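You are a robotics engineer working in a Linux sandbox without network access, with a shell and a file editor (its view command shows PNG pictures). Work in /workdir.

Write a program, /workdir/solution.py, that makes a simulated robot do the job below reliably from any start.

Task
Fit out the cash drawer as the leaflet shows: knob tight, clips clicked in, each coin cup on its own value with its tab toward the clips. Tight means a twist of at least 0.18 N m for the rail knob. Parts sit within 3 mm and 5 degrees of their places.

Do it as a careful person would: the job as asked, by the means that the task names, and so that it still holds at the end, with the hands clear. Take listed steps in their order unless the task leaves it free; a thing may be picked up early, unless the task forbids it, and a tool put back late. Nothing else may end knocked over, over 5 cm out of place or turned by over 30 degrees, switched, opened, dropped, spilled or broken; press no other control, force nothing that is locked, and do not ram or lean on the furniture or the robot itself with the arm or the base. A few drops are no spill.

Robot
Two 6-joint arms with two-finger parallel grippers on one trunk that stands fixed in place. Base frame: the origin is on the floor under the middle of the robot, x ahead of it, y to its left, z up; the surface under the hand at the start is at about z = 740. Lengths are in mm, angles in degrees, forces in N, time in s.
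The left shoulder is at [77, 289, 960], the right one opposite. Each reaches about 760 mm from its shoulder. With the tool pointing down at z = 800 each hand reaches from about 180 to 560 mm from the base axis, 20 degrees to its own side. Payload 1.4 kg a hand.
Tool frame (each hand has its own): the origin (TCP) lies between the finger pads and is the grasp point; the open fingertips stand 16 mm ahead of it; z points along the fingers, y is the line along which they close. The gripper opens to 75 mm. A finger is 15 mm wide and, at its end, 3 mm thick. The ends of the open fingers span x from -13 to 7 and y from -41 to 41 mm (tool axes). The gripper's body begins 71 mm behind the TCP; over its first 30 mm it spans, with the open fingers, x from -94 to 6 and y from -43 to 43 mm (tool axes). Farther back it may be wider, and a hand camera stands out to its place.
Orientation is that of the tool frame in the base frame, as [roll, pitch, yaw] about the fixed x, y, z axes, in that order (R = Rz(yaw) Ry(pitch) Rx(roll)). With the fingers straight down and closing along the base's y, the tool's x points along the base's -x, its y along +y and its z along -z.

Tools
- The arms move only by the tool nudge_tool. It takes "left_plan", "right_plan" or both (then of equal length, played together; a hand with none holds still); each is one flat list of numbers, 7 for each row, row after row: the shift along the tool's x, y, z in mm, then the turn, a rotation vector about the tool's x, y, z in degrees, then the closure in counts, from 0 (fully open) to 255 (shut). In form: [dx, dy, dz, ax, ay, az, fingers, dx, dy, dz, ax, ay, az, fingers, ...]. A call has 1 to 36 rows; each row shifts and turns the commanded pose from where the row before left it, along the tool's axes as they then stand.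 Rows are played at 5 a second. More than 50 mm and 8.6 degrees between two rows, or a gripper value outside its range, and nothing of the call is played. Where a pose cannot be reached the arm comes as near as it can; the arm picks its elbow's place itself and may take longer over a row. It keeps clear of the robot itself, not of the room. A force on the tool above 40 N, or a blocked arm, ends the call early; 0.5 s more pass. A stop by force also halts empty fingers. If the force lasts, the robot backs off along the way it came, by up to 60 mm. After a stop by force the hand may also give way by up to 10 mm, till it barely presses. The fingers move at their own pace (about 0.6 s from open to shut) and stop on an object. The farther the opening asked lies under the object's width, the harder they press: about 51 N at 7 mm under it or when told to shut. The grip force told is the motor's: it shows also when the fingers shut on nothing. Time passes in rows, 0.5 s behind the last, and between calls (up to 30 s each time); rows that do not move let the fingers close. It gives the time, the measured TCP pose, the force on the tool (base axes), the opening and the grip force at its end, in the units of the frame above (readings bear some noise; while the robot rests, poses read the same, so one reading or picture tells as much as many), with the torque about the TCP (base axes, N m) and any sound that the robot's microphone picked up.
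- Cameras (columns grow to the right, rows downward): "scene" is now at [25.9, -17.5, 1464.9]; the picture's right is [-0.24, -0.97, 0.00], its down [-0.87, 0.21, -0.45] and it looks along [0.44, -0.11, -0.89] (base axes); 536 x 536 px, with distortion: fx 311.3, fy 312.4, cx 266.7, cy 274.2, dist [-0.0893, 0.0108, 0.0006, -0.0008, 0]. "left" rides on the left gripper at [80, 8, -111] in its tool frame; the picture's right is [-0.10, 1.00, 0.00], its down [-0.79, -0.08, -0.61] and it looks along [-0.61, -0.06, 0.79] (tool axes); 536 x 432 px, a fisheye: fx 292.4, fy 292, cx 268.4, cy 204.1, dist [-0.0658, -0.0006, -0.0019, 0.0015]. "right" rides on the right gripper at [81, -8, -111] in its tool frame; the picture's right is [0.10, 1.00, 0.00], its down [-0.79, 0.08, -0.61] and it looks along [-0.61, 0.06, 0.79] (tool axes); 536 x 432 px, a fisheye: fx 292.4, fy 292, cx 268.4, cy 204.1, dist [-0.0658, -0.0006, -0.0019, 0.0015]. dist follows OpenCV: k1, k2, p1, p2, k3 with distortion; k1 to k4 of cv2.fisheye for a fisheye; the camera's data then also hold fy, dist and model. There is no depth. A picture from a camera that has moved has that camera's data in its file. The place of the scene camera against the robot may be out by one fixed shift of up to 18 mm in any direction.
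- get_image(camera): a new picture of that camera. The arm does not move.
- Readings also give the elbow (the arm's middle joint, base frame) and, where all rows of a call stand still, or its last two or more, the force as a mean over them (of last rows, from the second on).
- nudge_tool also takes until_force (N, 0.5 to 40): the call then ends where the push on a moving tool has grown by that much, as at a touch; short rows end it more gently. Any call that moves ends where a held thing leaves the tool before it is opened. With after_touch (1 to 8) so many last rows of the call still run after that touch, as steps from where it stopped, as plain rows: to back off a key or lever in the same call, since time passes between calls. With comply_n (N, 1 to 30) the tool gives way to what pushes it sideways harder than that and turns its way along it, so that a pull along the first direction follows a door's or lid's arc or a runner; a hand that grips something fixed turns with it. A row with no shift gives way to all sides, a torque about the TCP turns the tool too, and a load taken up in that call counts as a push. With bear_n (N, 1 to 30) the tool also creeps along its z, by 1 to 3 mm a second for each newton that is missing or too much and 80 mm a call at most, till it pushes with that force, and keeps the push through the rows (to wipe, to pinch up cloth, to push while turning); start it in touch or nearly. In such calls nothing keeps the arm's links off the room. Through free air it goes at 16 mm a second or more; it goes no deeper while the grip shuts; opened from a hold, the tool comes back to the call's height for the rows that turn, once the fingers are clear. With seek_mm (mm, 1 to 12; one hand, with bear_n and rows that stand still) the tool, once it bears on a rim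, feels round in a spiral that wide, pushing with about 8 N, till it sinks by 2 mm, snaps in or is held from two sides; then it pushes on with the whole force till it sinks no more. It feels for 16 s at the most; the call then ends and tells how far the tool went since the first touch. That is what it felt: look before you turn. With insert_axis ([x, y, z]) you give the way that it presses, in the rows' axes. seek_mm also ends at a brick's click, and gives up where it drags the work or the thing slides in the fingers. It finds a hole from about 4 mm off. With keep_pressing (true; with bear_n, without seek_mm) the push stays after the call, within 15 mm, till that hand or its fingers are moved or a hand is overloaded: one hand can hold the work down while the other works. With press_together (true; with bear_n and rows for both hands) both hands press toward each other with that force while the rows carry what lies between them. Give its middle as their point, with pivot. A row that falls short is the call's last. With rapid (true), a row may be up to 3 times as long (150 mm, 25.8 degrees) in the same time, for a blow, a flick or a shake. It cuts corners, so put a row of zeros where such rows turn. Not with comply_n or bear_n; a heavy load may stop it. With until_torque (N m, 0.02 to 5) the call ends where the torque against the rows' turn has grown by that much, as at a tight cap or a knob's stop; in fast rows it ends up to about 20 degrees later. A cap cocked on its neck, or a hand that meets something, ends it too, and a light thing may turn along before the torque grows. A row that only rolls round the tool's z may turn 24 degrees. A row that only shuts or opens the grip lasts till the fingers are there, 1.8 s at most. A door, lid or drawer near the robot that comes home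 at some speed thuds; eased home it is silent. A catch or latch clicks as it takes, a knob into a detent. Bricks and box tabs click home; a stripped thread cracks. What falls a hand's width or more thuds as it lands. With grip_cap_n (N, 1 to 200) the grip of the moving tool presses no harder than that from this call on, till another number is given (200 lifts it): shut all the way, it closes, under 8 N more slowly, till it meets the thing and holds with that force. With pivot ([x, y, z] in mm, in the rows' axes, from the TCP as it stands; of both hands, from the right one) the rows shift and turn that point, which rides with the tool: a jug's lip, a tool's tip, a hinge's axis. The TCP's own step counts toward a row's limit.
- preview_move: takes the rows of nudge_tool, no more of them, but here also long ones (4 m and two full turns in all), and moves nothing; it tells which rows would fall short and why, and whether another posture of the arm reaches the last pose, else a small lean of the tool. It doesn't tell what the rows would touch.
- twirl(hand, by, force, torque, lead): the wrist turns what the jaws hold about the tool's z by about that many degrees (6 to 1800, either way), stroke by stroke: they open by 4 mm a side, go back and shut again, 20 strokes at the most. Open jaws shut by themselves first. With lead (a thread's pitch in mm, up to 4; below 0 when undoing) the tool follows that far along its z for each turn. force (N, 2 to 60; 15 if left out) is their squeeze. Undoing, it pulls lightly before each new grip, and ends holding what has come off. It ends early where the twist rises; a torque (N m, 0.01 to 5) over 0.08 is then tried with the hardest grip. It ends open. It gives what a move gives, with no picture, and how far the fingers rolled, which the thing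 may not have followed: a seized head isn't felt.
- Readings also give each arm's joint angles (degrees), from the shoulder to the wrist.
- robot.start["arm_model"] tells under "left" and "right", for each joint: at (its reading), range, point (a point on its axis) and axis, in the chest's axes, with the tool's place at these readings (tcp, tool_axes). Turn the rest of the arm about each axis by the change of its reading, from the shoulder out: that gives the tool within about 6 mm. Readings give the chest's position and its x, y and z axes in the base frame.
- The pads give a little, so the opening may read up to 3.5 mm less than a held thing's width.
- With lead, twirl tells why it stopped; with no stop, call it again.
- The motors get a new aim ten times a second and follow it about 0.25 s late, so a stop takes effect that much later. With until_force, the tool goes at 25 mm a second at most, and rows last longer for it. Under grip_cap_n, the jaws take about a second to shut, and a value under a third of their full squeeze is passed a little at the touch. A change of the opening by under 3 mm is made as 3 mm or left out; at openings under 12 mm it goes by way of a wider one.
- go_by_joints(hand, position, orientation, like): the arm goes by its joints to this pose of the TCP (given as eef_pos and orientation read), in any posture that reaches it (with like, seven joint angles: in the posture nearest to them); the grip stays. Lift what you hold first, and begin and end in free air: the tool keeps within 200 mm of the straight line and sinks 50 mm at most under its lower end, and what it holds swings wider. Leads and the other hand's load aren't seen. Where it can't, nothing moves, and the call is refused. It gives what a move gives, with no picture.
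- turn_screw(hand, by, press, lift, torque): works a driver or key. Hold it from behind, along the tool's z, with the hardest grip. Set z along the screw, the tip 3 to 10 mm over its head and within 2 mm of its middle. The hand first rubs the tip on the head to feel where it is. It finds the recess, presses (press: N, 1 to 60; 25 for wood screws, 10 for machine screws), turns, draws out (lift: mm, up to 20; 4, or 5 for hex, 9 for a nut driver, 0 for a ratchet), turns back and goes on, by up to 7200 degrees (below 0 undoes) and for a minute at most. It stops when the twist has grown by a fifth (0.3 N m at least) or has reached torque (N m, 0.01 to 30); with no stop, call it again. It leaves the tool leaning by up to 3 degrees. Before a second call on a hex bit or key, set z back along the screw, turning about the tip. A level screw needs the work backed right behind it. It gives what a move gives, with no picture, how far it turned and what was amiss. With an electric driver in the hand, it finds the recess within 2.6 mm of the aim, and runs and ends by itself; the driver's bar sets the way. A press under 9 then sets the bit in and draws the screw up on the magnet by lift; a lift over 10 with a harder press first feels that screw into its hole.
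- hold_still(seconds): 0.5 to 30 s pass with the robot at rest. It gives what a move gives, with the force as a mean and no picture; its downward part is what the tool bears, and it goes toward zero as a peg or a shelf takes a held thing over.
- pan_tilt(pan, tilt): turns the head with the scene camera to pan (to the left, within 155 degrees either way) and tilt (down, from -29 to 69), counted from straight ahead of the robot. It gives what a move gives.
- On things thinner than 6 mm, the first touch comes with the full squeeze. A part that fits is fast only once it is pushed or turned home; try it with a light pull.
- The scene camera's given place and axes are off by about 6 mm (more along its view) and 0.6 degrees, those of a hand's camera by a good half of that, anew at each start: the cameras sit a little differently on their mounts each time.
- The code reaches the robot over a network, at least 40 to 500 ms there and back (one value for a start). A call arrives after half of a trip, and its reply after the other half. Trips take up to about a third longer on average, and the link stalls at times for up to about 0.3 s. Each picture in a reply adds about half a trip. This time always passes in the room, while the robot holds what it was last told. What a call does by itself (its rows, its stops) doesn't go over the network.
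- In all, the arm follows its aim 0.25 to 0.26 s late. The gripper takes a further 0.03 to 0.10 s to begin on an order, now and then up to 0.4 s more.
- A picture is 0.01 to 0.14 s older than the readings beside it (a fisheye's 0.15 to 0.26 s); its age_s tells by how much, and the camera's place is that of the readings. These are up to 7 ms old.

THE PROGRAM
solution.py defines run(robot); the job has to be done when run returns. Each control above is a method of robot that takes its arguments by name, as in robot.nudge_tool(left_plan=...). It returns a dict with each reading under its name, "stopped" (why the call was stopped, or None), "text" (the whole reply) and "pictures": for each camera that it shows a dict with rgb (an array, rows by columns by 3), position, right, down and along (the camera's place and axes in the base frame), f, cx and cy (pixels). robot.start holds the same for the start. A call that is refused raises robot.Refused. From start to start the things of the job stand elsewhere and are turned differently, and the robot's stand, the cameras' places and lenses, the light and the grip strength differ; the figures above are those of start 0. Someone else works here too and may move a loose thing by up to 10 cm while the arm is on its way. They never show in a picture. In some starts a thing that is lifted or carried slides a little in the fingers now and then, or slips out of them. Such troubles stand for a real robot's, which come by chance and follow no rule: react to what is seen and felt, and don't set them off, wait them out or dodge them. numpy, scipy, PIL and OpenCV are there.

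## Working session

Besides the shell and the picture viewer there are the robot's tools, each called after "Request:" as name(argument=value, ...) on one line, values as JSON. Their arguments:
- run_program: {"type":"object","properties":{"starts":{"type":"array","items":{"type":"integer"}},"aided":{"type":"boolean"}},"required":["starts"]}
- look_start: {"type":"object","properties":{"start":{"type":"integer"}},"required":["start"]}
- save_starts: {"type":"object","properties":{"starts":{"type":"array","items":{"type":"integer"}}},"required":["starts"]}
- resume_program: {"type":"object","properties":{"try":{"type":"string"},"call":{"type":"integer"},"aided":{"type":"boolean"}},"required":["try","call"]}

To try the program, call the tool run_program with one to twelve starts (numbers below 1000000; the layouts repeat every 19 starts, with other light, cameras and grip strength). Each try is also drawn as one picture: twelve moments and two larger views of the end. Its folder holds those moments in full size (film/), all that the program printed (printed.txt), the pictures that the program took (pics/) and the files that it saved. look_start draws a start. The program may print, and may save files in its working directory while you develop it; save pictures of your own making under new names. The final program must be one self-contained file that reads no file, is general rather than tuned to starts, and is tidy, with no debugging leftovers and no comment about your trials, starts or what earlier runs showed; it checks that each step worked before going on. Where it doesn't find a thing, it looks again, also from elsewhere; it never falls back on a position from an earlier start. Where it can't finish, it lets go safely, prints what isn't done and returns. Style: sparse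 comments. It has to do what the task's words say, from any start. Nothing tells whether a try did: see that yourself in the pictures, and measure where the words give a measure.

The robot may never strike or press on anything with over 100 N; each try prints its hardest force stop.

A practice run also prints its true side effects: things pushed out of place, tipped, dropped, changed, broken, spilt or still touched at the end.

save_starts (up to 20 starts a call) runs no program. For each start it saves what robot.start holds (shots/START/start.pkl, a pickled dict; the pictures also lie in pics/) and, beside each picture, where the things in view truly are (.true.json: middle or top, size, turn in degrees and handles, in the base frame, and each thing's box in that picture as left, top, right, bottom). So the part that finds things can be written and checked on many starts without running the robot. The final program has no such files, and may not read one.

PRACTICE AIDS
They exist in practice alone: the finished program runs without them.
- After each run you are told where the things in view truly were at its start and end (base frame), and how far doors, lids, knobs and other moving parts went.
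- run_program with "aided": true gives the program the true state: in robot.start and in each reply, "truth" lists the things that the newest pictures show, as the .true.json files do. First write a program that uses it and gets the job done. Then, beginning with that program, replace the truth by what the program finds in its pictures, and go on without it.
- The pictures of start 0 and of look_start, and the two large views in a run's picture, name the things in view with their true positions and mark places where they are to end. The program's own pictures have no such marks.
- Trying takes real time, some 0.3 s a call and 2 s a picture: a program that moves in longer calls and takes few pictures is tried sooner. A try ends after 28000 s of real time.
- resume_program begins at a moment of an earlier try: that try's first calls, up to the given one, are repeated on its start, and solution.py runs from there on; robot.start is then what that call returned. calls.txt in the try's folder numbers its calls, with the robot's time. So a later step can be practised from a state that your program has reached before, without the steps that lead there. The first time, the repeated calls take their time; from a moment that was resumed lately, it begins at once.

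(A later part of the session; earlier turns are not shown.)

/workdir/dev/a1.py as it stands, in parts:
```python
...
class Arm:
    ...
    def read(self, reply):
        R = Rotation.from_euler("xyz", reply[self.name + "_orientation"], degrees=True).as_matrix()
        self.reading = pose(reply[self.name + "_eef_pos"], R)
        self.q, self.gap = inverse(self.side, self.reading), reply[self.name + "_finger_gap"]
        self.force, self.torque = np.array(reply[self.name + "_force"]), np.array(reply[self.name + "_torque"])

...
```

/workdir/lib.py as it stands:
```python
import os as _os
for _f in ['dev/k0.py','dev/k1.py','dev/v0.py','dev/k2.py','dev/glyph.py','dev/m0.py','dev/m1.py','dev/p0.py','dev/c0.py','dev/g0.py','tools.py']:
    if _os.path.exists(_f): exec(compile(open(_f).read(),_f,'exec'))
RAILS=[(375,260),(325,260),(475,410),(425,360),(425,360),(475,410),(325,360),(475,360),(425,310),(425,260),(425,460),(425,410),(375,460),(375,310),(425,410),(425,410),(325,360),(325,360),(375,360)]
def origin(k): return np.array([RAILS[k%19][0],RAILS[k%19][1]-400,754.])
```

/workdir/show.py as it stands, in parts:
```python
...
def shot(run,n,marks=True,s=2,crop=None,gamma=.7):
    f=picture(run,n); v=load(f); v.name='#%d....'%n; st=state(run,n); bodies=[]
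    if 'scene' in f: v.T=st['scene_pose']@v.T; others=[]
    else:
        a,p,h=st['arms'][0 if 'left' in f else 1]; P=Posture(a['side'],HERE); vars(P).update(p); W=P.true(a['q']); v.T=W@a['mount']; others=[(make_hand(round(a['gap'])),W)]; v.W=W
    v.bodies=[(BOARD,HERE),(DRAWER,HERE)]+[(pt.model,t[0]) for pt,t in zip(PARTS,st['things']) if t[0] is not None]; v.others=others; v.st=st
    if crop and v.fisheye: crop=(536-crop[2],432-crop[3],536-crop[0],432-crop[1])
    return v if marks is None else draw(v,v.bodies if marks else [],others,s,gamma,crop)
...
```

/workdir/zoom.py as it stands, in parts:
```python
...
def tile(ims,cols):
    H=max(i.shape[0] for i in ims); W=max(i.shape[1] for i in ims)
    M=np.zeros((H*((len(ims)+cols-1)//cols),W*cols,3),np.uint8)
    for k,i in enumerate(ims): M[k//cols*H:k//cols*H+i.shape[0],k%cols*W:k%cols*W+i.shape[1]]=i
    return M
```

```bash
cd /workdir && cat dev/s2.py dev/s3.py dev/main.py dev/dbg.py; sed -n 150,175p dev/v0.py; cat tr.sh lg.sh; cat off.py
```

```text
def seat_divider(guide):
    """Lowers the rear end into its slot, which begins higher up, then the front end."""
    guide.place[0] = -2.8
    guide.hover(43)
    guide.peck(39, (62, 0, 0), None, Y, 0.7, 11)
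    guide.place[0] -= guide.offset()[0]
    guide.peck(33, (-62, 0, 0), X, (0, 0.5, -math.degrees(1 / 124)), 0.7, 17, lift=2.5)
    for h in (19, 8, -3):
        if guide.go(h) > h + 6 and guide.go(h + 9, h - 3) > h + 6:
            raise Trouble("it sticks in the slots")


def seat_rail(guide):
    """Threads the rail on the stud, then turns it till it drops on the pegs."""
    guide.hover(24)
    guide.peck(19.8)
    guide.peck(8.5, (0, 141, 0), (0, 0, -math.degrees(1 / 141)), None, 1.0, 12)
    guide.go(-2)


def press(cell, arm, W):
    """Presses down from W, ever harder, and tells whether that brought a click. It ends with a light load."""
    clicks, start, down = cell.clicks, arm.W[2, 3], 3.0
    while down < 42:
        before = arm.force[2]
        stopped = arm.glide(shifted(W, -Z * down), None, 5)
        log("press", down, "F", arm.force, "sunk", start - arm.W[2, 3], "gap", arm.gap)  #D
        if stopped or cell.clicks > clicks or arm.force[2] > 32 or start - arm.W[2, 3] - BEND * arm.force[2] > 9:
            break
        down += 2.5 if arm.force[2] - before > 8 else 4.5
    arm.play([blend(arm.aim, arm.reading, 0.7)], None, 8)
    return cell.clicks > clicks


def seat_clip(guide):
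    """Puts the peg in its socket and presses till it clicks."""
    guide.hover(12.5)
    clicks = guide.cell.clicks
    guide.peck(8.3)
    if guide.cell.clicks == clicks:
        press(guide.cell, guide.arm, guide.at(-2))
    guide.arm.held.fast = guide.cell.clicks > clicks


def press_clip(cell, clip):
    """Presses a clip that has not clicked home with the shut fingertips."""
    top, others = apply(clip.T, (0, 0, 17.4)), cell.standing(clip)
    turns = np.array([hand_down(yaw, tilt) for yaw in range(-90, 91, 15) for tilt in range(0, 53, 6)])
    poses = np.array([pose(top - R @ (np.clip(-25 * R[2, 0], -6, 5), 0, 16), R) for R in turns])
    costs = np.array([strain(arm, poses, 30) for arm in cell.arms])
    for a, k in zip(*np.unravel_index(np.argsort(costs, axis=None), costs.shape)):
        if np.isfinite(costs[a, k]) and clearance(hand_at(poses[k], 0), others, 4) >= 4:
            arm, W = cell.arms[a], poses[k]
            cell.other(arm).park()
            arm.travel(arm.above(W, Z, 30), 0)
            arm.look()
            try:
                reach(arm, shifted(W, Z * 5), Z, (10, 0))
                clip.fast = press(cell, arm, W)
            finally:
                arm.withdraw(Z)
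            return


def seat_cup(guide):
    """Keeps off the walls till it is between them, then feels for the gap between the ribs."""
    x, y = guide.goal[:2, 3]
    off = np.array([-2.0 if x > -78 else 2.0, -np.sign(y) * 0.7 * (abs(y) > 75), 0])
    guide.place = off
    guide.hover(46)
    for h, share in ((36, 1), (27, x > -78), (19, 0), (12, 0)):
        guide.place = off * share
        reached = guide.go(h)
        if reached > h + 2.5 and guide.load > 3:
            guide.peck(reached, play=1.5, tries=8, depth=5)
        else:
            guide.arm.correct(guide.at(h), 0.7)
    guide.peck(8.2, play=0.7, tries=30, sunk=2.5, depth=4.5)
    guide.go(-1.5)


def best_stroke(cell, arms):
    """The arm, and the hand's poses along the longest clockwise stroke that it can give the knob on its stud."""
    found, others = [], cell.standing(cell.knob)
    turns = np.array([pose((RAIL_X, 0, RAIL_TOP), rz(-a)) for a in np.arange(0, 560, 8)])
    for arm in arms:
        for tilt in np.arange(-30, 53, 7.5):
            R = hand_down(0, tilt)
            W = turns @ pose((0, 0, 19.5) - 10 * R[:, 2], R)
            q = np.array([arm.posture.joints(shifted(W, Z * up)) for up in (-8, 14)])
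            fine = (slack(q).min(0) > 3) & (np.abs(np.diff(q[0], axis=0, prepend=q[0, :1])).max(1) < 25)
            run = 0
            for k, good in enumerate(fine):
                run = min(run + 1, 20) if good else 0
                if run > 3:
                    span = slice(k + 1 - run, k + 1)
                    found.append((tilt ** 2 / 400 - run - 0.05 * slack(q[:, span]).min(), arm, W[span]))
    for _, arm, W in sorted(found, key=lambda f: f[0])[:150]:
        if all(clearance(hand_at(U, 38), others, 3) >= 3 for U in W[::-2]):
            return arm, W
    raise Trouble("no hand can turn it")


def seat_knob(guide):
    guide.hover(14)
    guide.peck(10.7, play=1.0, sunk=2.0)


def knob_height(cell, arm):
    """How far the knob stands above the rail."""
    knob = cell.knob
    T = pose((RAIL_X, 0, knob.T[2, 3]))
    sighting = Sighting(arm.look(cell.fixed[1:2]), KNOB, T, cell.seen(knob, arm), spread((0.5, 0.5, 2.5), 0.5))
    log("knob", sighting)  #D
    if sighting.score < SURE:
        knob.sure = False
        raise Trouble("it is not on the stud")
    knob.T = pose(sighting.T[:3, 3])
    return knob.T[2, 3] - RAIL_TOP


def tighten(cell):
    """Turns the knob stroke by stroke till it is down on the rail and resists with about twice the twist asked."""
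    arm, stroke = best_stroke(cell, cell.arms)
    cell.other(arm).park()
    arm.travel(arm.above(shifted(stroke[0], Z * 6), Z, 35), 40)
    h, drag, checked = knob_height(cell, arm), [0.08], []
    arm.play([arm.order(shifted(stroke[0], Z * up)) for up in (h + 15, h)], None, 15)
    for count in range(1, 90):
        path = [shifted(W, Z * (h - 0.5)) for W in stroke]
        arm.play([arm.aim], [0])
        stopped, most = arm.play([arm.order(W) for W in path[1:]], until_torque=0.45), 0.0
        at = int(np.argmin([gap_between(W, arm.W)[1] for W in path]))
        if stopped and "torque" not in stopped:
            raise Trouble(stopped)
        if not stopped:
            drag.append(arm.torque[2])
            h = max(0.5, h - 8 * at / 360)
        while stopped and at + 1 < len(path) and most < 0.36:
            at += 1
            arm.glide(path[at])
            most = max(most, arm.torque[2] - np.median(drag))
        log("stroke", count, at, "h %.1f most %.2f" % (h, most), arm.torque[2], arm.gap)  #D
        arm.play([arm.aim] + [arm.order(W) for W in path[at::-2] + path[:1] * 2], [40] * 30, 45, 17, rapid=True)
        if stopped or count % 4 == 0:
            h = knob_height(cell, arm)
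            checked.append(h)
            if h < 2.8 and most > (0.36 if len(checked) < 14 else 0.24):
                arm.glide(arm.above(arm.W, Z, 35))
                return
            if h > 2.8 and len(checked) > 3 and h > checked[-4] - 0.5:
                break
    arm.glide(arm.above(arm.W, Z, 35))
    raise Trouble("it does not run down its thread")


def sits(cell, view, arm, thing, goal):
    """Updates the thing from a picture, and tells whether it is at its goal."""
    part, others = thing.part, cell.seen(thing, arm)
    there = Sighting(view, part, goal, others, spread((1.2, 1.2, 0.8), (0.7, 0.7, 1.5)))
    free = track(view, part, there.T, others)
    best = free if free.score > there.score + 0.08 else there
    far, turn = difference(part, best.T, goal)
    log("sits", thing.name, there, free, far, turn)  #D
    thing.T, thing.sure = best.T, best.score > 0.5
    return thing.sure and far < (5 if part is KNOB else 2.7) and turn < 4.5


def fit(cell, thing, goals, seat, fees=0.0, tries=8):
    """Brings the thing to one of the goals, and tells whether it is seen to sit there."""
    shunned, fumbles = [], 0
    for _ in range(tries):
        arm, leg = cell.holder(thing), None
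        try:
            if not arm and not cell.find(thing):
                return False
            leg = Planner(cell, thing, goals, fees, shunned).plan(arm, bool(arm) and fumbles > 1)
            log("PLAN", thing.name, leg)  #D
            if not leg:
                thing.sure = False
                if arm:
                    put_away(cell, arm)
                continue
            if not arm:
                fumbles = 0
                if not take(cell, thing, leg.take):
                    continue
            if leg.meeting is not None:
                hand_over(cell, leg)
            arm = leg.put.arm
            (seat if leg.final else set_down)(Guide(cell, arm, leg.put.T))
            let_go(arm, leg.put.gap, leg.put.way)
            view = arm.look()
            goal = leg.put.T @ pose(Z * 6.7 * (thing.part is KNOB))
            if leg.final and (sits(cell, view, arm, thing, goal) or thing.fast):
                thing.T, thing.sure, thing.done = goal, True, True
                return True
            thing.sure = cell.spot(view, arm, thing, 1)
        except Trouble as trouble:
            log("TROUBLE", thing.name, trouble)  #D
            fumbles += 1
            if not arm and leg:
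                shunned.append(leg.take.W)
    if arm := cell.holder(thing):
        put_away(cell, arm)
    return False


def fit_dividers(cell):
    for divider in sorted(cell.dividers, key=lambda t: t.centre[1] if t.sure else 1e4):
        taken = [round(t.T[1, 3]) for t in cell.dividers if t.done]
        slots = [y for y in (-75, 0, 75) if y not in taken]
        if not divider.done:
            fit(cell, divider, [pose((39.6, slots[0], FLOOR), rz(a)) for a in (0, 180)], seat_divider)
    return all(t.done for t in cell.dividers)


def fit_rail(cell):
    return cell.rail.done or fit(cell, cell.rail, [pose((RAIL_X, 0, LEDGE), rz(a)) for a in (-90, 90)], seat_rail)


def fit_knob(cell):
    knob = cell.knob
    for _ in range(4):
        if not knob.fast and (knob.done or fit(cell, knob, [pose((RAIL_X, 0, RAIL_TOP), rz(a)) for a in range(0, 360, 15)], seat_knob)):
            try:
                tighten(cell)
                knob.fast = True
            except Trouble as trouble:
                log("TROUBLE", trouble)  #D
                knob.done = knob.sure
    return knob.fast


def fit_clips(cell):
    """Clips behind the rail go first, while the way over it is free; those from the holder leave the far sockets to the rest."""
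    def order(clip):
        return (3, 0) if clip.T is None else (1 if clip.at_home else 0 if clip.centre[0] > 150 else 2, clip.centre[1])

    for clip in sorted(cell.clips, key=order) * 2:
        if not clip.done:
            sockets = [y for y in COLUMNS if all(abs(t.T[1, 3] - y) > 9 for t in cell.clips if t.done)]
            strays = sum(not t.done and order(t)[0] > 1 for t in cell.clips)
            sockets = np.array(sockets[:len(sockets) - strays * (order(clip)[0] == 1)])
            fit(cell, clip, [pose((RAIL_X, y, RAIL_TOP)) for y in sockets], seat_clip, (sockets - sockets.min()) / 50)
        if clip.done and not clip.fast:
            press_clip(cell, clip)
    return all(t.done and t.fast for t in cell.clips)


def check(cell):
    """Looks at each fitted part once more, and again from another side at one that seems amiss."""
    doubtful = [thing for thing in cell.things if thing.done]
    for target in ((-70, -75, 20), (50, -75, 30), (-70, 75, 20), (50, 75, 30)):
        arm, view = cell.look_at(target, ranges=(115, 150))
        for thing in [t for t in doubtful if np.linalg.norm(t.centre - target) < 110]:
            goal = thing.T
            if sits(cell, view, arm, thing, goal):
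                doubtful.remove(thing)
            thing.T, thing.sure = goal, True
    for thing in doubtful:
        goal, past, thing.done = thing.T, [], False
        while not thing.done and len(past) < 2:
            thing.T = goal
            arm, view = cell.look_at(thing.centre, None, past, thing=thing)
            past.append(view.T[:3, 3])
            thing.done = sits(cell, view, arm, thing, goal) or thing.fast


def fit_cups(cell):
    for x, paints in CUP_ROWS:
        for paint, y in list(zip(paints, COLUMNS))[::-1] * 2:
            if not cell.cups[paint].done:
                fit(cell, cell.cups[paint], [pose((x, y, FLOOR))], seat_cup)
    check(cell)
    return all(cup.done for cup in cell.cups.values())


def attempt(step, *arguments):
    try:
        return step(*arguments)
    except Trouble as trouble:
        print("%s: %s" % (step.__name__, trouble))
        log("TROUBLE", step.__name__, trouble)  #D


def leave(cell):
    """Lets go of whatever is still held and takes the hands away."""
    for arm in cell.arms:
        if arm.held:
            attempt(put_away, cell, arm)
    for arm in cell.arms * 2:
        if arm.posture and not arm.parked:
            attempt(arm.park)


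def run(robot):
    cell = Cell(robot)
    try:
        if not resumed(cell):  #D
            cell.begin()  #U
        for step in (fit_dividers, fit_rail, fit_knob, fit_clips, fit_cups):
            if not any(attempt(step, cell) for _ in range(3)):
                break
            log("=====", step.__name__)  #D
    except Trouble as trouble:
        print("Stopped:", trouble)
    finally:
        leave(cell)
    undone = [t.name for t in cell.things if not (t.done and (t.fast or t.part not in (KNOB, CLIP)))]
    print("Not done: " + ", ".join(undone) if undone else "The drawer is fitted out.")


import os, pickle
np.set_printoptions(precision=1, suppress=True, linewidth=200)
CLOCK = {"t": 0.0, "n": 0}


def log(*items):
    print("%.0f #%d" % (CLOCK["t"], CLOCK["n"]), *items, file=open("log.txt", "a"))


def brief(T):
    return "%s r%s" % (T[:3, 3], rotvec(T[:3, :3]))


Sighting.__str__ = lambda s: "<%.2f sup%.2f n%d col%.2f bl%.2f sh%.2f %s>" % (s.score, s.fit.support, s.fit.seen, s.colour, s.blotchy, s.share, brief(s.T))
Hold.__str__ = lambda h: "<%s c%.2f tilt%.0f tip%s y%s gap%.0f>" % (h.arm.name, h.cost, np.degrees(np.arccos(-h.W[2, 2])), apply(inv(h.T) @ h.W, (0, 0, 16)), (inv(h.T) @ h.W)[:3, 1], h.gap)
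Leg.__str__ = lambda l: "%s -> %s %s%s%s" % (l.take, l.put, "ROUGH " * bool(l.take.rough), "PASS " * (l.meeting is not None), "goal" if l.final else "STOP") + brief(l.put.T)
_call, _look = Cell.call, Arm.look


def state_of(cell):
    return dict(things=[(t.T, t.sure, t.done, t.fast) for t in cell.things], leaflet=[T for _, T in cell.fixed[2:]], trunk=cell.trunk and cell.trunk[1],
                scene_pose=getattr(cell, "scene_pose", None), scene_gain=cell.scene_gain,
                arms=[({k: v for k, v in vars(a).items() if k not in ("cell", "posture", "held")}, a.posture and dict(vars(a.posture)),
                       a.held and cell.things.index(a.held)) for a in cell.arms])


def restore(cell, s):
    for t, v in zip(cell.things, s["things"]):
        t.T, t.sure, t.done, t.fast = (*v, False)[:4]
    cell.fixed += [(LEAFLET, T) for T in s["leaflet"]]
    cell.trunk, cell.scene_pose, cell.scene_gain = (TRUNK, s["trunk"]), s["scene_pose"], s["scene_gain"]
    for a, (v, p, h) in zip(cell.arms, s["arms"]):
        vars(a).update(v)
        a.posture = Posture(a.side, HERE)
        vars(a.posture).update(p)
        a.held = None if h is None else cell.things[h]


def call(cell, name, **arguments):
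    os.makedirs("state", exist_ok=True)
    pickle.dump(state_of(cell), open("state/%d.pkl" % CLOCK["n"], "wb"))
    reply = _call(cell, name, **arguments)
    CLOCK["t"], CLOCK["n"] = reply.get("time_s", CLOCK["t"]), CLOCK["n"] + 1
    cell.reply = reply
    for line in reply["text"].split("\n"):
        if "sound" in line or "heard" in line:
            log("SOUND", line)
    return reply


Cell.call = call


def resumed(cell):
    if cell.robot.start["time_s"] == 0:
        return False
    folder, n = open("/workdir/resume.txt").read().split()
    restore(cell, pickle.load(open("/workdir/runs/%s/state/%s.pkl" % (folder, n), "rb")))
    CLOCK["n"] = int(n)
    for a in cell.arms:
        a.read(cell.robot.start)
    return True


_init = Cell.__init__


def init(cell, robot):
    if robot.start["time_s"] > 0:
        robot.start["pictures"] = pickle.load(open("/workdir/shots/0/start.pkl", "rb"))["pictures"]
    _init(cell, robot)


Cell.__init__ = init


def truth(cell, word):
    o = inv(cell.trunk[1])[:3, 3]
    o = np.array([round((o[0] - 25 + 4) / 50) * 50 + 25, round((o[1] - 10) / 50) * 50 + 10, 754])
    return [(np.array(t["centre"]) - o, {k: v for k, v in t.items() if k not in ("centre", "name", "box", "size")}) for t in cell.reply.get("truth", []) if word in t["name"]]
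            L = model.lines[model.piece]
            sight = model.along(model.piece, model.begin + model.span / 2) - local
            far = np.linalg.norm(sight, axis=1)
            front1, front2 = (sight * L[:, 6:9]).sum(1) < 0, (sight * L[:, 9:12]).sum(1) < 0
            kind = L[:, 12]
            seen = np.where(kind == CREASE, front1 | front2, np.where(kind == ROUND, front1 != front2, front1))
            seen &= (kind != PRINTED) | ((sight * L[:, 6:9]).sum(1) < -0.25 * far)
            length = np.linalg.norm(np.cross(L[:, 3:6] - L[:, :3], sight), axis=1) * model.span / far ** 2 * view.f[0]
            counts = (np.minimum(length, 80) / spacing + (np.arange(len(L)) * 0.618) % 1).astype(int) * seen
            k = np.repeat(np.arange(len(L)), counts)
            t = (np.arange(len(k)) - np.repeat(np.cumsum(counts) - counts, counts) + 0.5) / counts[k]
            line, t = model.piece[k], model.begin[k] + t * model.span[k]
            along = L[k, 3:6] - L[k, :3]
            reach = np.minimum(length[k] / model.span[k] / 3, spacing / 3)
            parts.append(np.c_[apply(T, model.along(line, t)), along @ T[:3, :3].T, L[k, 9:12] @ T[:3, :3].T,
                               L[k, 12:14], reach, line, t, np.full(len(k), index)])
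        S = np.vstack(parts)
        S = S[view.inside(view.project(S[:, :3]), 5) & ((S[:, :3] - eye) @ view.T[:3, 2] > 10)]
        if len(S) > 3 * most:
            S = S[np.linspace(0, len(S) - 1, 3 * most).astype(int)]
        P, n = S[:, :3], len(S)
        far = np.linalg.norm(P - eye, axis=1)
        sight = (P - eye) / far[:, None]
        across = np.cross(sight, S[:, 3:6])
        across /= np.linalg.norm(across, axis=1, keepdims=True) + 1e-9
        printed = S[:, 9] == PRINTED
#!/bin/bash
# tr.sh <run number>: troubles of each start
for d in $(ls -d runs/$1_start* | sort -t t -k3 -n); do echo "== $d $(tail -1 $d/log.txt | cut -d' ' -f1,2) plans $(grep -c PLAN $d/log.txt) none $(grep -c 'PLAN.*None' $d/log.txt) slid $(grep -c SLID $d/log.txt)"; grep -E "TROUBLE|STOP (left|right)|PLAN.*None|SOUND" $d/log.txt | grep -v -E "torque grew|heard: snap$" | sed -E 's/\(the readings.*//' | awk '{k=$0; sub(/^[0-9]+ #[0-9]+ /,"",k); if(!(k in c)){o[++n]=k}; c[k]++; if(c[k]<=4) at[k]=at[k] " " $2} END{for(i=1;i<=n;i++) print "   ", c[o[i]] "x", substr(o[i],1,110), at[o[i]]}'; done
#!/bin/bash
# lg.sh <run_start> from to [pattern] [width]
awk -v a=$2 -v b=$3 '{n=substr($2,2)+0} n>=a && n<=b' runs/$1/log.txt | grep -E "${4:-.}" | cut -c1-${5:-190}
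# offline cell from a saved state
exec(open('show.py').read().split("if __name__")[0])
for _f in ['dev/a1.py','dev/c1.py']+sorted(glob.glob('dev/s?.py'))+['dev/dbg.py']: exec(compile(open(_f).read(),_f,'exec'))
np.set_printoptions(precision=2,suppress=True,linewidth=200)
def log(*a): print(*a)
class Bot:
    start=pickle.load(open('shots/0/start.pkl','rb'))
def cell_at(run,n):
    run=glob.glob('runs/'+run+'*')[0][5:]; c=Cell(Bot()); restore(c,state(run,n)); c.run=run; return c
def view_at(c,n):
    v=shot(c.run,n,None); balance(v,c.seen(None,c.arms['right' in picture(c.run,n)]),np.ones(3)); return v
```

```bash
cd /workdir && ./tr.sh 026; cat show.py | head -60; cat sub.py
```

```text
== runs/026_start0 1278 #790 plans 31 none 0 slid 0
    1x TROUBLE blue cup it is not in sight  #282
    5x TROUBLE grey cup it does not go in  #391 #440 #505 #555
    4x TROUBLE white cup it is not in sight  #639 #643 #647 #651
    1x STOP right stopped in row 6 (right hand): the held thing left the tool; the commanded pose is now the measured  #756
    1x TROUBLE orange cup it slipped out  #756
== runs/026_start1 753 #482 plans 24 none 1 slid 4
    2x TROUBLE divider no place to look from  #85 #87
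    1x PLAN divider None  #87
    3x TROUBLE rail the fingers met something  #119 #126 #133
    1x TROUBLE blue cup it is not in sight  #304
== runs/026_start2 1124 #602 plans 21 none 0 slid 3
    1x TROUBLE grey cup out of reach  #442
== runs/026_start4 1071 #564 plans 19 none 0 slid 1
    1x TROUBLE white cup it is not in sight  #410
== runs/026_start5 1184 #463 plans 56 none 0 slid 0
    48x TROUBLE clip it is not in sight  #209 #213 #217 #221
== runs/026_start6 358 #174 plans 72 none 68 slid 0
    1x TROUBLE divider the fingers met something  #40
    3x TROUBLE divider it is not in sight  #46 #60 #64
    68x PLAN divider None  #48 #50 #52 #54
== runs/026_start7 1209 #466 plans 60 none 50 slid 0
    2x TROUBLE divider it sticks in the slots  #80 #144
    2x PLAN divider None  #80 #144
    48x PLAN clip None  #372 #374 #376 #378
== runs/026_start8 1195 #565 plans 30 none 0 slid 2
    1x TROUBLE divider it sticks in the slots  #63
    1x TROUBLE clip the arm fell short  #216
    3x TROUBLE clip the fingers met something  #221 #231 #241
    2x TROUBLE clip it is not in sight  #225 #235
    1x STOP left stopped in row 1 (left hand): the force on the tool passed its limit at 40 N   #271
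    1x TROUBLE blue cup it is not in sight  #373
    1x TROUBLE white cup it is not in sight  #437
== runs/026_start9 1104 #670 plans 27 none 1 slid 1
    1x TROUBLE divider it sticks in the slots  #128
    1x PLAN divider None  #128
    1x STOP right stopped in row 1 (right hand): the force on the tool passed its limit at 43 N   #311
    2x TROUBLE clip the fingers met something  #320 #326
    1x TROUBLE blue cup it is not in sight  #373
    1x TROUBLE grey cup it is not in sight  #415
    2x TROUBLE yellow cup it does not go in  #541 #590
== runs/026_start10 277 #143 plans 4 none 0 slid 0
    1x TROUBLE rail it does not go in  #143
== runs/026_start12 1044 #343 plans 100 none 65 slid 0
    65x PLAN knob None  #142 #161 #165 #180
    3x TROUBLE knob the fingers missed it  #157 #176 #219
== runs/026_start14 1128 #628 plans 24 none 1 slid 5
    3x TROUBLE divider it sticks in the slots  #66 #124 #144
    1x PLAN divider None  #144
import sys,os
exec(open('lib.py').read())
src=open('dev/a1.py').read()+open('dev/c1.py').read()
def state(run,n): return pickle.load(open(f'runs/{run}/state/{n if os.path.exists(f"runs/{run}/state/{n}.pkl") else n-1}.pkl','rb'))
PARTS=[DIVIDER]*3+[RAIL,KNOB]+[CLIP]*4+list(CUPS.values())
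def picture(run,n):
    calls=[int(l.split()[0]) for l in open(f'runs/{run}/calls.txt') if 'get_image' in l]
    files=sorted((f for f in glob.glob(f'runs/{run}/pics/*.png') if '/000_' not in f),key=lambda f:int(f.split('/')[-1].split('_')[0]))
    return files[calls.index(n)-len(calls)]
def shot(run,n,marks=True,s=2,crop=None,gamma=.7):
    f=picture(run,n); v=load(f); v.name='#%d....'%n; st=state(run,n); bodies=[]
    if 'scene' in f: v.T=st['scene_pose']@v.T; others=[]
    else:
        a,p,h=st['arms'][0 if 'left' in f else 1]; P=Posture(a['side'],HERE); vars(P).update(p); W=P.true(a['q']); v.T=W@a['mount']; others=[(make_hand(round(a['gap'])),W)]; v.W=W
    v.bodies=[(BOARD,HERE),(DRAWER,HERE)]+[(pt.model,t[0]) for pt,t in zip(PARTS,st['things']) if t[0] is not None]; v.others=others; v.st=st
    if crop and v.fisheye: crop=(536-crop[2],432-crop[3],536-crop[0],432-crop[1])
    return v if marks is None else draw(v,v.bodies if marks else [],others,s,gamma,crop)
if __name__=='__main__':
    run=glob.glob('runs/'+sys.argv[1]+'*')[0][5:]; opts=dict(a.split('=') for a in sys.argv[2:] if '=' in a); ns=[int(a) for a in sys.argv[2:] if '=' not in a]
    crop=eval(opts.get('crop','None')); ims=[shot(run,n,int(m),float(opts.get('s',1.2)),crop,float(opts.get('g',.7))) for m in opts.get('m','1') for n in ns]
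    cv2.imwrite('v/a.png',tile(ims,int(opts.get('c',2))))
def sub(f,a,b,n=1):
    f='/workdir/dev/'+f; s=open(f).read(); assert s.count(a)>=1,(f,a); open(f,'w').write(s.replace(a,b,n))
def between(f,a,b,new):
    """replace from the start of a up to (not including) b; b=None means end of file"""
    f='/workdir/dev/'+f; s=open(f).read(); i=s.index(a); j=len(s) if b is None else s.index(b,i+len(a)); open(f,'w').write(s[:i]+new+s[j:])
```

```bash
cd /workdir && ./lg.sh 026_start5 195 214 "track|detect|PLAN|TROUB|take" 330; echo; ./lg.sh 026_start0 278 286 "track|detect|PLAN|TROUB|take" 330;./lg.sh 026_start0 636 656 "white|PLAN|TROUB|take" 330
```

```text
425 #207 PLAN clip <left c4.76 tilt34 tip[ 1.  -2.7  7.5] y[0.6 0.2 0.8] gap48> -> <left c1.82 tilt58 tip[ 1.  -2.7  7.5] y[0.6 0.2 0.8] gap48> ROUGH STOP[128.5 395.5  10. ] r[-89.7 -15.8  15.6]
430 #209 track clip <-0.00 sup0.00 n0 col0.00 bl1.00 sh0.00 [197.6 135.2  -5.2] r[-84.6 -39.4  40. ]>
430 #209 detect clip <-0.00 sup0.00 n0 col0.00 bl1.00 sh0.00 [197.6 135.2  -5.2] r[-84.6 -39.4  40. ]>
430 #209 TROUBLE clip it is not in sight
434 #211 track clip <0.78 sup0.82 n215 col0.79 bl0.13 sh1.00 [190.4 134.3  -4.7] r[-75.  -18.5  56. ]>
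434 #211 detect clip <0.78 sup0.82 n215 col0.79 bl0.13 sh1.00 [190.4 134.3  -4.7] r[-75.  -18.5  56. ]> <0.56 sup0.30 n144 col0.81 bl0.16 sh0.67 [176.7 143.4  -0.5] r[-70.1  95.8 -71.8]>
434 #211 PLAN clip <left c6.45 tilt34 tip[ 0.7 -2.6  7.4] y[0.7 0.1 0.7] gap46> -> <left c2.66 tilt59 tip[ 0.7 -2.6  7.4] y[0.7 0.1 0.7] gap46> ROUGH STOP[128.5 395.5  10. ] r[-89.7 -15.8  15.6]
444 #213 track clip <-0.00 sup0.00 n0 col0.00 bl1.00 sh0.00 [200.1 133.2  -5.2] r[-84.7 -39.1  39.8]>
444 #213 detect clip <-0.00 sup0.00 n0 col0.00 bl1.00 sh0.00 [200.1 133.2  -5.2] r[-84.7 -39.1  39.8]>
444 #213 TROUBLE clip it is not in sight

532 #280 PLAN blue cup <right c0.21 tilt1 tip[21.4  0.  35. ] y[ 1.  0. -0.] gap20> -> <right c0.67 tilt0 tip[21.4 -0.  35. ] y[1. 0. 0.] gap20> goal[ -52.3 -112.5    4.3] r[0. 0. 0.]
537 #282 track blue cup <0.52 sup0.57 n306 col0.49 bl0.19 sh0.99 [-120.5 -235.4   -0.2] r[-0.   1.1 -0.1]>
537 #282 detect blue cup <0.52 sup0.57 n306 col0.49 bl0.19 sh0.99 [-120.5 -235.4   -0.2] r[-0.   1.1 -0.1]>
537 #282 track orange cup <0.78 sup0.71 n304 col0.81 bl0.17 sh0.96 [ -44.1 -263.2   -0.4] r[ 0.   0.5 72.7]>
537 #282 track yellow cup <0.74 sup0.76 n121 col0.82 bl0.20 sh0.35 [-119.9 -339.4    0.3] r[ 0.  -0.1 -0.1]>
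537 #282 TROUBLE blue cup it is not in sight
542 #284 track blue cup <0.75 sup0.66 n273 col0.82 bl0.19 sh1.00 [-120.  -235.3    0.8] r[-0.6  0.7 -0. ]>
542 #284 detect blue cup <0.75 sup0.66 n273 col0.82 bl0.19 sh1.00 [-120.  -235.3    0.8] r[-0.6  0.7 -0. ]> <0.76 sup0.67 n300 col0.82 bl0.19 sh1.00 [-120.4 -235.3    0.6] r[-0.6  1.3 -0. ]>
542 #284 track orange cup <0.79 sup0.73 n301 col0.81 bl0.19 sh1.00 [ -43.8 -263.4   -0.4] r[-0.3  0.9 73.2]>
542 #284 track yellow cup <0.68 sup0.70 n273 col0.58 bl0.15 sh1.00 [-119.8 -339.7    0.1] r[0.5 0.6 0.2]>
542 #284 PLAN blue cup <right c0.32 tilt1 tip[21.4  0.  35. ] y[-1. -0. -0.] gap20> -> <right c0.60 tilt0 tip[21.4 -0.  35. ] y[-1.  0.  0.] gap20> goal[ -52.3 -112.5    4.3] r[0. 0. 0.]
549 #286 track blue cup <0.97 sup0.82 n274 col0.94 bl0.11 sh0.97 [-119.7 -234.9    0.1] r[-0.1 -0.2  0. ]>
549 #286 track orange cup <0.96 sup0.86 n334 col0.82 bl0.10 sh1.00 [ -43.4 -262.7    0.1] r[-0.  -0.3 72.8]>
549 #286 take 0.5931933349997249 1.51633285584853 2
1019 #636 PLAN white cup <right c1.38 tilt37 tip[23.2  0.  39.6] y[-0.  1. -0.] gap48> -> <right c0.71 tilt38 tip[23.2  0.  39.6] y[0. 1. 0.] gap48> goal[-52.3 112.5   4.3] r[0. 0. 0.]
1031 #639 track white cup <0.52 sup0.56 n431 col0.69 bl0.17 sh1.00 [ 147.6 -433.7   -1.8] r[ 19.2   1.1 -12.2]>
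1031 #639 detect white cup <0.52 sup0.56 n431 col0.69 bl0.17 sh1.00 [ 147.6 -433.7   -1.8] r[ 19.2   1.1 -12.2]> <0.52 sup0.56 n431 col0.69 bl0.17 sh1.00 [ 147.7 -433.6   -1.8] r[ 19.3   1.  -12.2]>
1031 #639 TROUBLE white cup it is not in sight
1038 #641 track white cup <0.63 sup0.70 n324 col0.69 bl0.16 sh1.00 [ 146.4 -432.3   -0.2] r[ 18.3   2.9 -13.1]>
1038 #641 detect white cup <0.63 sup0.70 n324 col0.69 bl0.16 sh1.00 [ 146.4 -432.3   -0.2] r[ 18.3   2.9 -13.1]> <0.63 sup0.70 n324 col0.70 bl0.16 sh1.00 [ 146.4 -432.4   -0.1] r[ 18.3   2.9 -13.1]>
1038 #641 PLAN white cup <right c1.40 tilt13 tip[-21.6 -19.   16.8] y[-1.  0. -0.] gap18> -> <right c1.75 tilt30 tip[-21.6 -19.   16.8] y[-1.  0.  0.] gap18> goal[-52.3 112.5   4.3] r[0. 0. 0.]
1046 #643 track white cup <0.52 sup0.77 n295 col0.53 bl0.29 sh0.79 [ 146.1 -433.9   -2.3] r[ 19.1   2.8 -12.8]>
1046 #643 detect white cup <0.52 sup0.77 n295 col0.53 bl0.29 sh0.79 [ 146.1 -433.9   -2.3] r[ 19.1   2.8 -12.8]> <0.40 sup0.46 n230 col0.63 bl0.23 sh0.97 [ 139.2 -472.9   12.1] r[ 18.  104.2 138.3]>
1046 #643 TROUBLE white cup it is not in sight
1052 #645 track white cup <0.71 sup0.79 n326 col0.72 bl0.16 sh1.00 [ 146.7 -435.    -0. ] r[ 18.6   2.  -13.1]>
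1052 #645 detect white cup <0.71 sup0.79 n326 col0.72 bl0.16 sh1.00 [ 146.7 -435.    -0. ] r[ 18.6   2.  -13.1]> <0.71 sup0.79 n327 col0.72 bl0.16 sh1.00 [ 146.7 -435.    -0. ] r[ 18.6   1.9 -13.1]>
1052 #645 PLAN white cup <right c2.88 tilt37 tip[23.2 -0.  39.6] y[-0.  1.  0.] gap48> -> <right c0.71 tilt38 tip[23.2  0.  39.6] y[0. 1. 0.] gap48> goal[-52.3 112.5   4.3] r[0. 0. 0.]
1059 #647 track white cup <0.53 sup0.56 n428 col0.71 bl0.16 sh1.00 [ 146.7 -434.3   -1.5] r[ 18.9   1.3 -12.5]>
1059 #647 detect white cup <0.53 sup0.56 n428 col0.71 bl0.16 sh1.00 [ 146.7 -434.3   -1.5] r[ 18.9   1.3 -12.5]> <0.54 sup0.57 n428 col0.71 bl0.16 sh1.00 [ 147.  -434.2   -1.6] r[ 19.1   1.1 -12.2]>
1059 #647 TROUBLE white cup it is not in sight
1066 #649 track white cup <0.66 sup0.73 n318 col0.72 bl0.17 sh1.00 [ 146.3 -432.2   -0.5] r[ 18.7   3.  -13.1]>
1066 #649 detect white cup <0.66 sup0.73 n318 col0.72 bl0.17 sh1.00 [ 146.3 -432.2   -0.5] r[ 18.7   3.  -13.1]> <0.66 sup0.73 n319 col0.72 bl0.17 sh1.00 [ 146.3 -432.2   -0.5] r[ 18.7   3.  -13.1]>
1066 #649 PLAN white cup <right c2.94 tilt13 tip[-21.6 -19.   16.8] y[-1.  0.  0.] gap18> -> <right c1.76 tilt30 tip[-21.6 -19.   16.8] y[-1.  0.  0.] gap18> goal[-52.3 112.5   4.3] r[0. 0. 0.]
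1071 #651 track white cup <0.53 sup0.77 n298 col0.54 bl0.30 sh0.80 [ 146.1 -433.6   -2.7] r[ 19.3   2.8 -12.7]>
1071 #651 detect white cup <0.53 sup0.77 n298 col0.54 bl0.30 sh0.80 [ 146.1 -433.6   -2.7] r[ 19.3   2.8 -12.7]> <0.43 sup0.54 n221 col0.68 bl0.23 sh0.97 [ 143.2 -473.3    7.8] r[-74.8   7.1 -15. ]>
1071 #651 TROUBLE white cup it is not in sight
1077 #653 track white cup <0.64 sup0.71 n324 col0.70 bl0.16 sh1.00 [ 146.3 -435.     0.3] r[ 18.3   2.6 -13. ]>
1077 #653 detect white cup <0.64 sup0.71 n324 col0.70 bl0.16 sh1.00 [ 146.3 -435.     0.3] r[ 18.3   2.6 -13. ]> <0.64 sup0.71 n324 col0.70 bl0.16 sh1.00 [ 146.4 -435.     0.3] r[ 18.4   2.6 -13. ]>
1077 #653 PLAN white cup <right c4.37 tilt37 tip[23.2  0.  39.6] y[ 0.  1. -0.] gap48> -> <right c0.71 tilt38 tip[23.2  0.  39.6] y[0. 1. 0.] gap48> goal[-52.3 112.5   4.3] r[0. 0. 0.]
1085 #655 track white cup <0.57 sup0.58 n429 col0.74 bl0.16 sh1.00 [ 146.8 -434.3   -1.5] r[ 18.7   1.2 -12.5]>
1085 #655 detect white cup <0.57 sup0.58 n429 col0.74 bl0.16 sh1.00 [ 146.8 -434.3   -1.5] r[ 18.7   1.2 -12.5]> <0.57 sup0.58 n428 col0.74 bl0.16 sh1.00 [ 146.8 -434.3   -1.5] r[ 18.8   1.2 -12.5]>
1085 #655 take 1.787027651636813 1.4401062688499886 2
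```

```bash
cd /workdir && python - <<'E'
import sys
__name__='x'
exec(open('show.py').read())
ims=[shot('026_start5',209,0,1.2),shot('026_start5',209,1,1.2),shot('026_start0',639,0,1.2),shot('026_start0',639,1,1.2)]
cv2.imwrite('v/a.png',tile(ims,2))
E
```

```text
(no output)
```

View /workdir/v/a.png

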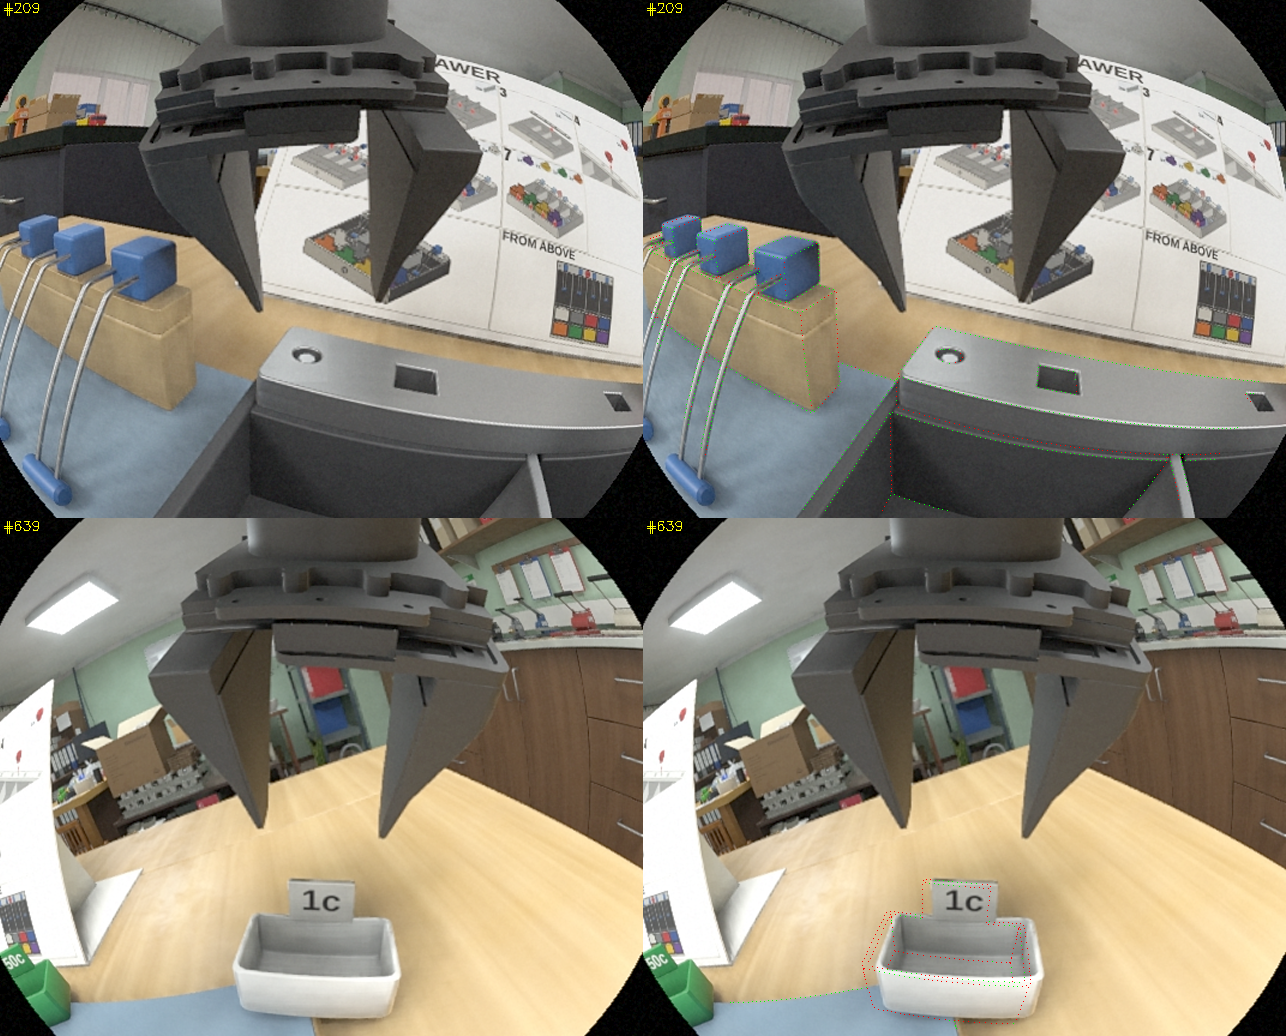

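```bash
cd /workdir && ./lg.sh 026_start10 100 143 "go|PLAN|TROUB|held|SLID|look|closed" 200
```

```text
213 #102 look left [ -7.3 399.5  68.4] fix [-0.6 -0.3 -0.8 -0.2  0.1 -0.2] sup 0.66 289 True
218 #105 closed 27.4 27.8
222 #107 look left [110.5   5.6  96.1] fix [ 1.4 -1.7 -0.  -0.1  0.1 -0.1] sup 0.63 454 True
222 #107 held <0.68 sup0.78 n232 col0.97 bl0.50 sh0.53 [109.2   1.4  77.5] r[  0.1   0.7 -89.9]> change [-0.1  0.1 -0.5] [ 0.1 -0.1 -0. ]
224 #108 go 31.0 [0. 0. 0.] is [-2.4  2.1 30.4] F [-10.8   4.4  -1.6] M [ 0.5 -0.4  0.2] gap 27.4
224 #109 look left [111.3   5.3  92. ] fix [-0.1 -0.7 -1.   0.1  0.1 -0.1] sup 0.62 446 True
224 #109 held <0.71 sup0.80 n233 col0.98 bl0.50 sh0.53 [111.5   0.1  73.9] r[  0.2   0.2 -89.9]> change [-0.   0.  -0.2] [ 0.1 -0.1  0. ]
226 #110 go 24.0 [0. 0. 0.] is [ 0.4 -0.3 24.6] F [-11.5   4.8  -2.6] M [ 0.1 -0.2 -0.1] gap 27.4
227 #111 go 13.8 [0. 0. 0.] is [-0.7 -0.1 18.2] F [ 3.7 -1.3  9. ] M [1.2 2.  0.1] gap 27.4
229 #112 go 13.8 [0.6 0.1 0. ] is [ 1.5 -1.  18.1] F [ 3.8 -1.3 10. ] M [0.5 1.9 0. ] gap 27.4
231 #113 go 13.8 [-0.1  0.9  0. ] is [ 0.2 -0.5 18.5] F [ 6.3 -2.7  8.5] M [1.3 1.7 0.1] gap 27.4
233 #114 go 13.8 [-0.1  1.6  0. ] is [-0.3 -0.2 18.2] F [ 7.  -2.3 10.1] M [0.9 1.8 0.3] gap 27.4
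235 #115 go 13.8 [0.5 2.  0. ] is [ 0.1  0.6 18.3] F [ 6.6 -2.5  9.6] M [0.6 1.8 0.5] gap 27.4
236 #116 go 13.8 [1.2 1.7 0. ] is [ 0.  -0.1 18.6] F [ 6.4 -2.5  8.5] M [0.8 1.7 0.1] gap 27.4
238 #117 go 23.8 [1.2 1.7 0. ] is [ 1.6  0.2 22.5] F [-9.3  3.8 -2. ] M [-0.6 -0.4  0.1] gap 27.4
238 #118 look left [115.1   3.7  84.3] fix [ 0.1 -0.8 -0.9  0.1  0.1 -0.1] sup 0.59 385 True
238 #118 held <0.69 sup0.79 n233 col0.98 bl0.51 sh0.53 [115.2  -2.   66.3] r[  0.1  -0.6 -89.8]> change [ 0.1 -0.   0. ] [ 0.1 -0.   0. ]
240 #119 go 13.8 [0.8 1.7 0. ] is [ 0.4 -0.3 18.4] F [ 7.1 -2.5  8.8] M [ 1.1  2.2 -0.2] gap 27.4
242 #120 go 13.8 [0.4 2.1 0. ] is [-1.2  1.  18.3] F [ 6.  -2.1  8.2] M [ 1.2  1.2 -0.2] gap 27.4
243 #121 go 13.8 [0.9 1.7 0. ] is [ 0.   0.5 18.2] F [ 6.9 -2.5  8.8] M [0.9 1.7 0.3] gap 27.4
245 #122 go 13.8 [0.5 0.8 0. ] is [-0.8 -0.3 18.6] F [ 6.8 -2.2  6.6] M [ 0.2  0.9 -0.2] gap 27.4
247 #123 go 13.8 [2.2 1.7 0. ] is [ 0.8  0.7 18.3] F [ 7.8 -3.6  8.8] M [0.9 1.9 0.7] gap 27.4
249 #124 go 13.8 [1.3 0.  0. ] is [-0.4 -0.7 18.1] F [ 8.4 -2.8  7.9] M [1.1 1.9 0.4] gap 27.4
250 #125 go 23.8 [1.3 0.  0. ] is [ 1.3 -1.9 23.5] F [-8.1  4.2 -2.4] M [-0.2 -0.3 -0.2] gap 27.4
250 #126 look left [115.3   2.   85.3] fix [-0.3 -1.7 -0.3  0.1  0.1 -0.2] sup 0.61 375 True
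250 #126 held <0.67 sup0.77 n232 col0.97 bl0.51 sh0.53 [115.5  -3.4  67.3] r[ -0.1  -0.5 -90.2]> change [0.2 0.  0.2] [ 0.  0. -0.]
252 #127 go 13.8 [1.5 0.8 0. ] is [ 0.1 -1.2 18.3] F [ 2.9 -1.5  6.7] M [0.2 1.  0.2] gap 27.4
254 #128 go 13.8 [1.4 1.8 0. ] is [-0.4  0.1 18.2] F [ 7.3 -2.2  8.8] M [1.2 1.7 0. ] gap 27.4
256 #129 go 13.8 [2.2 1.9 0. ] is [ 0.7  0.1 18.1] F [ 7.3 -1.4  8.3] M [1.  1.7 0.2] gap 27.4
258 #130 go 13.8 [1.6 2.5 0. ] is [-0.1  0.7 18.4] F [ 6.3 -2.4  6.9] M [0.6 0.3 0.3] gap 27.4
259 #131 go 13.8 [0.7 1.2 0. ] is [-0.6 -0.9 18.3] F [ 8.  -2.   6.9] M [ 0.4  1.7 -0.2] gap 27.4
261 #132 go 13.8 [0.2 2.2 0. ] is [-1.7 -0.  17.8] F [ 7.2 -2.4  8.8] M [0.9 1.7 0. ] gap 27.4
262 #133 go 23.8 [0.2 2.2 0. ] is [-0.4  0.1 24.2] F [-11.6   4.5  -2.1] M [-0.4 -0.6  0. ] gap 27.4
262 #134 look left [113.6   3.9  86.2] fix [-0.1 -0.8 -0.7  0.1  0.1 -0.1] sup 0.59 394 True
262 #134 held <0.68 sup0.79 n231 col0.96 bl0.51 sh0.53 [113.7  -2.   68.8] r[ -0.1  -0.6 -90.1]> change [ 0.2 -0.   0.2] [ 0. -0.  0.]
265 #135 go 13.8 [1.7 2.1 0. ] is [ 0.2 -0.2 18.4] F [ 6.2 -2.2  6.7] M [ 0.3  1.7 -0.2] gap 27.4
266 #136 go 13.8 [1.1 2.5 0. ] is [-0.5  0.3 18.2] F [ 7.4 -3.4  7.1] M [0.8 1.6 0.4] gap 27.4
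268 #137 go 13.8 [2.1 3.  0. ] is [-0.6  0.2 18.1] F [ 7.2 -3.6  7.8] M [ 1.1  2.1 -0.2] gap 27.4
270 #138 go 13.8 [3.  3.1 0. ] is [ 0.6 -0.7 18. ] F [ 6.8 -2.1  7.3] M [0.9 1.3 0.3] gap 27.4
272 #139 go 13.8 [2.9 4.  0. ] is [ 1.3  1.3 18.1] F [ 7.2 -2.9  6.9] M [0.9 1.8 0.4] gap 27.4
274 #140 go 13.8 [2.1 3.7 0. ] is [-0.2  1.3 18.2] F [ 7.6 -2.   7.1] M [1.1 1.6 0.5] gap 27.4
275 #141 go 23.8 [2.1 3.7 0. ] is [ 1.4 -0.  23.6] F [-9.1  3.9 -2.4] M [-0.6 -0.6  0.1] gap 27.4
275 #142 look left [115.    4.2  85. ] fix [-0.1 -0.5 -0.6  0.   0.1 -0.1] sup 0.60 387 True
275 #142 held <0.67 sup0.77 n230 col0.97 bl0.52 sh0.53 [115.1  -1.9  67.8] r[ -0.2  -0.6 -90. ]> change [ 0.2 -0.   0.2] [ 0.  0. -0.]
277 #143 go 13.8 [2.2 2.7 0. ] is [ 0.9 -0.5 18.1] F [ 7.7 -2.7  7.4] M [0.4 1.6 0. ] gap 27.4
277 #143 TROUBLE rail it does not go in
```

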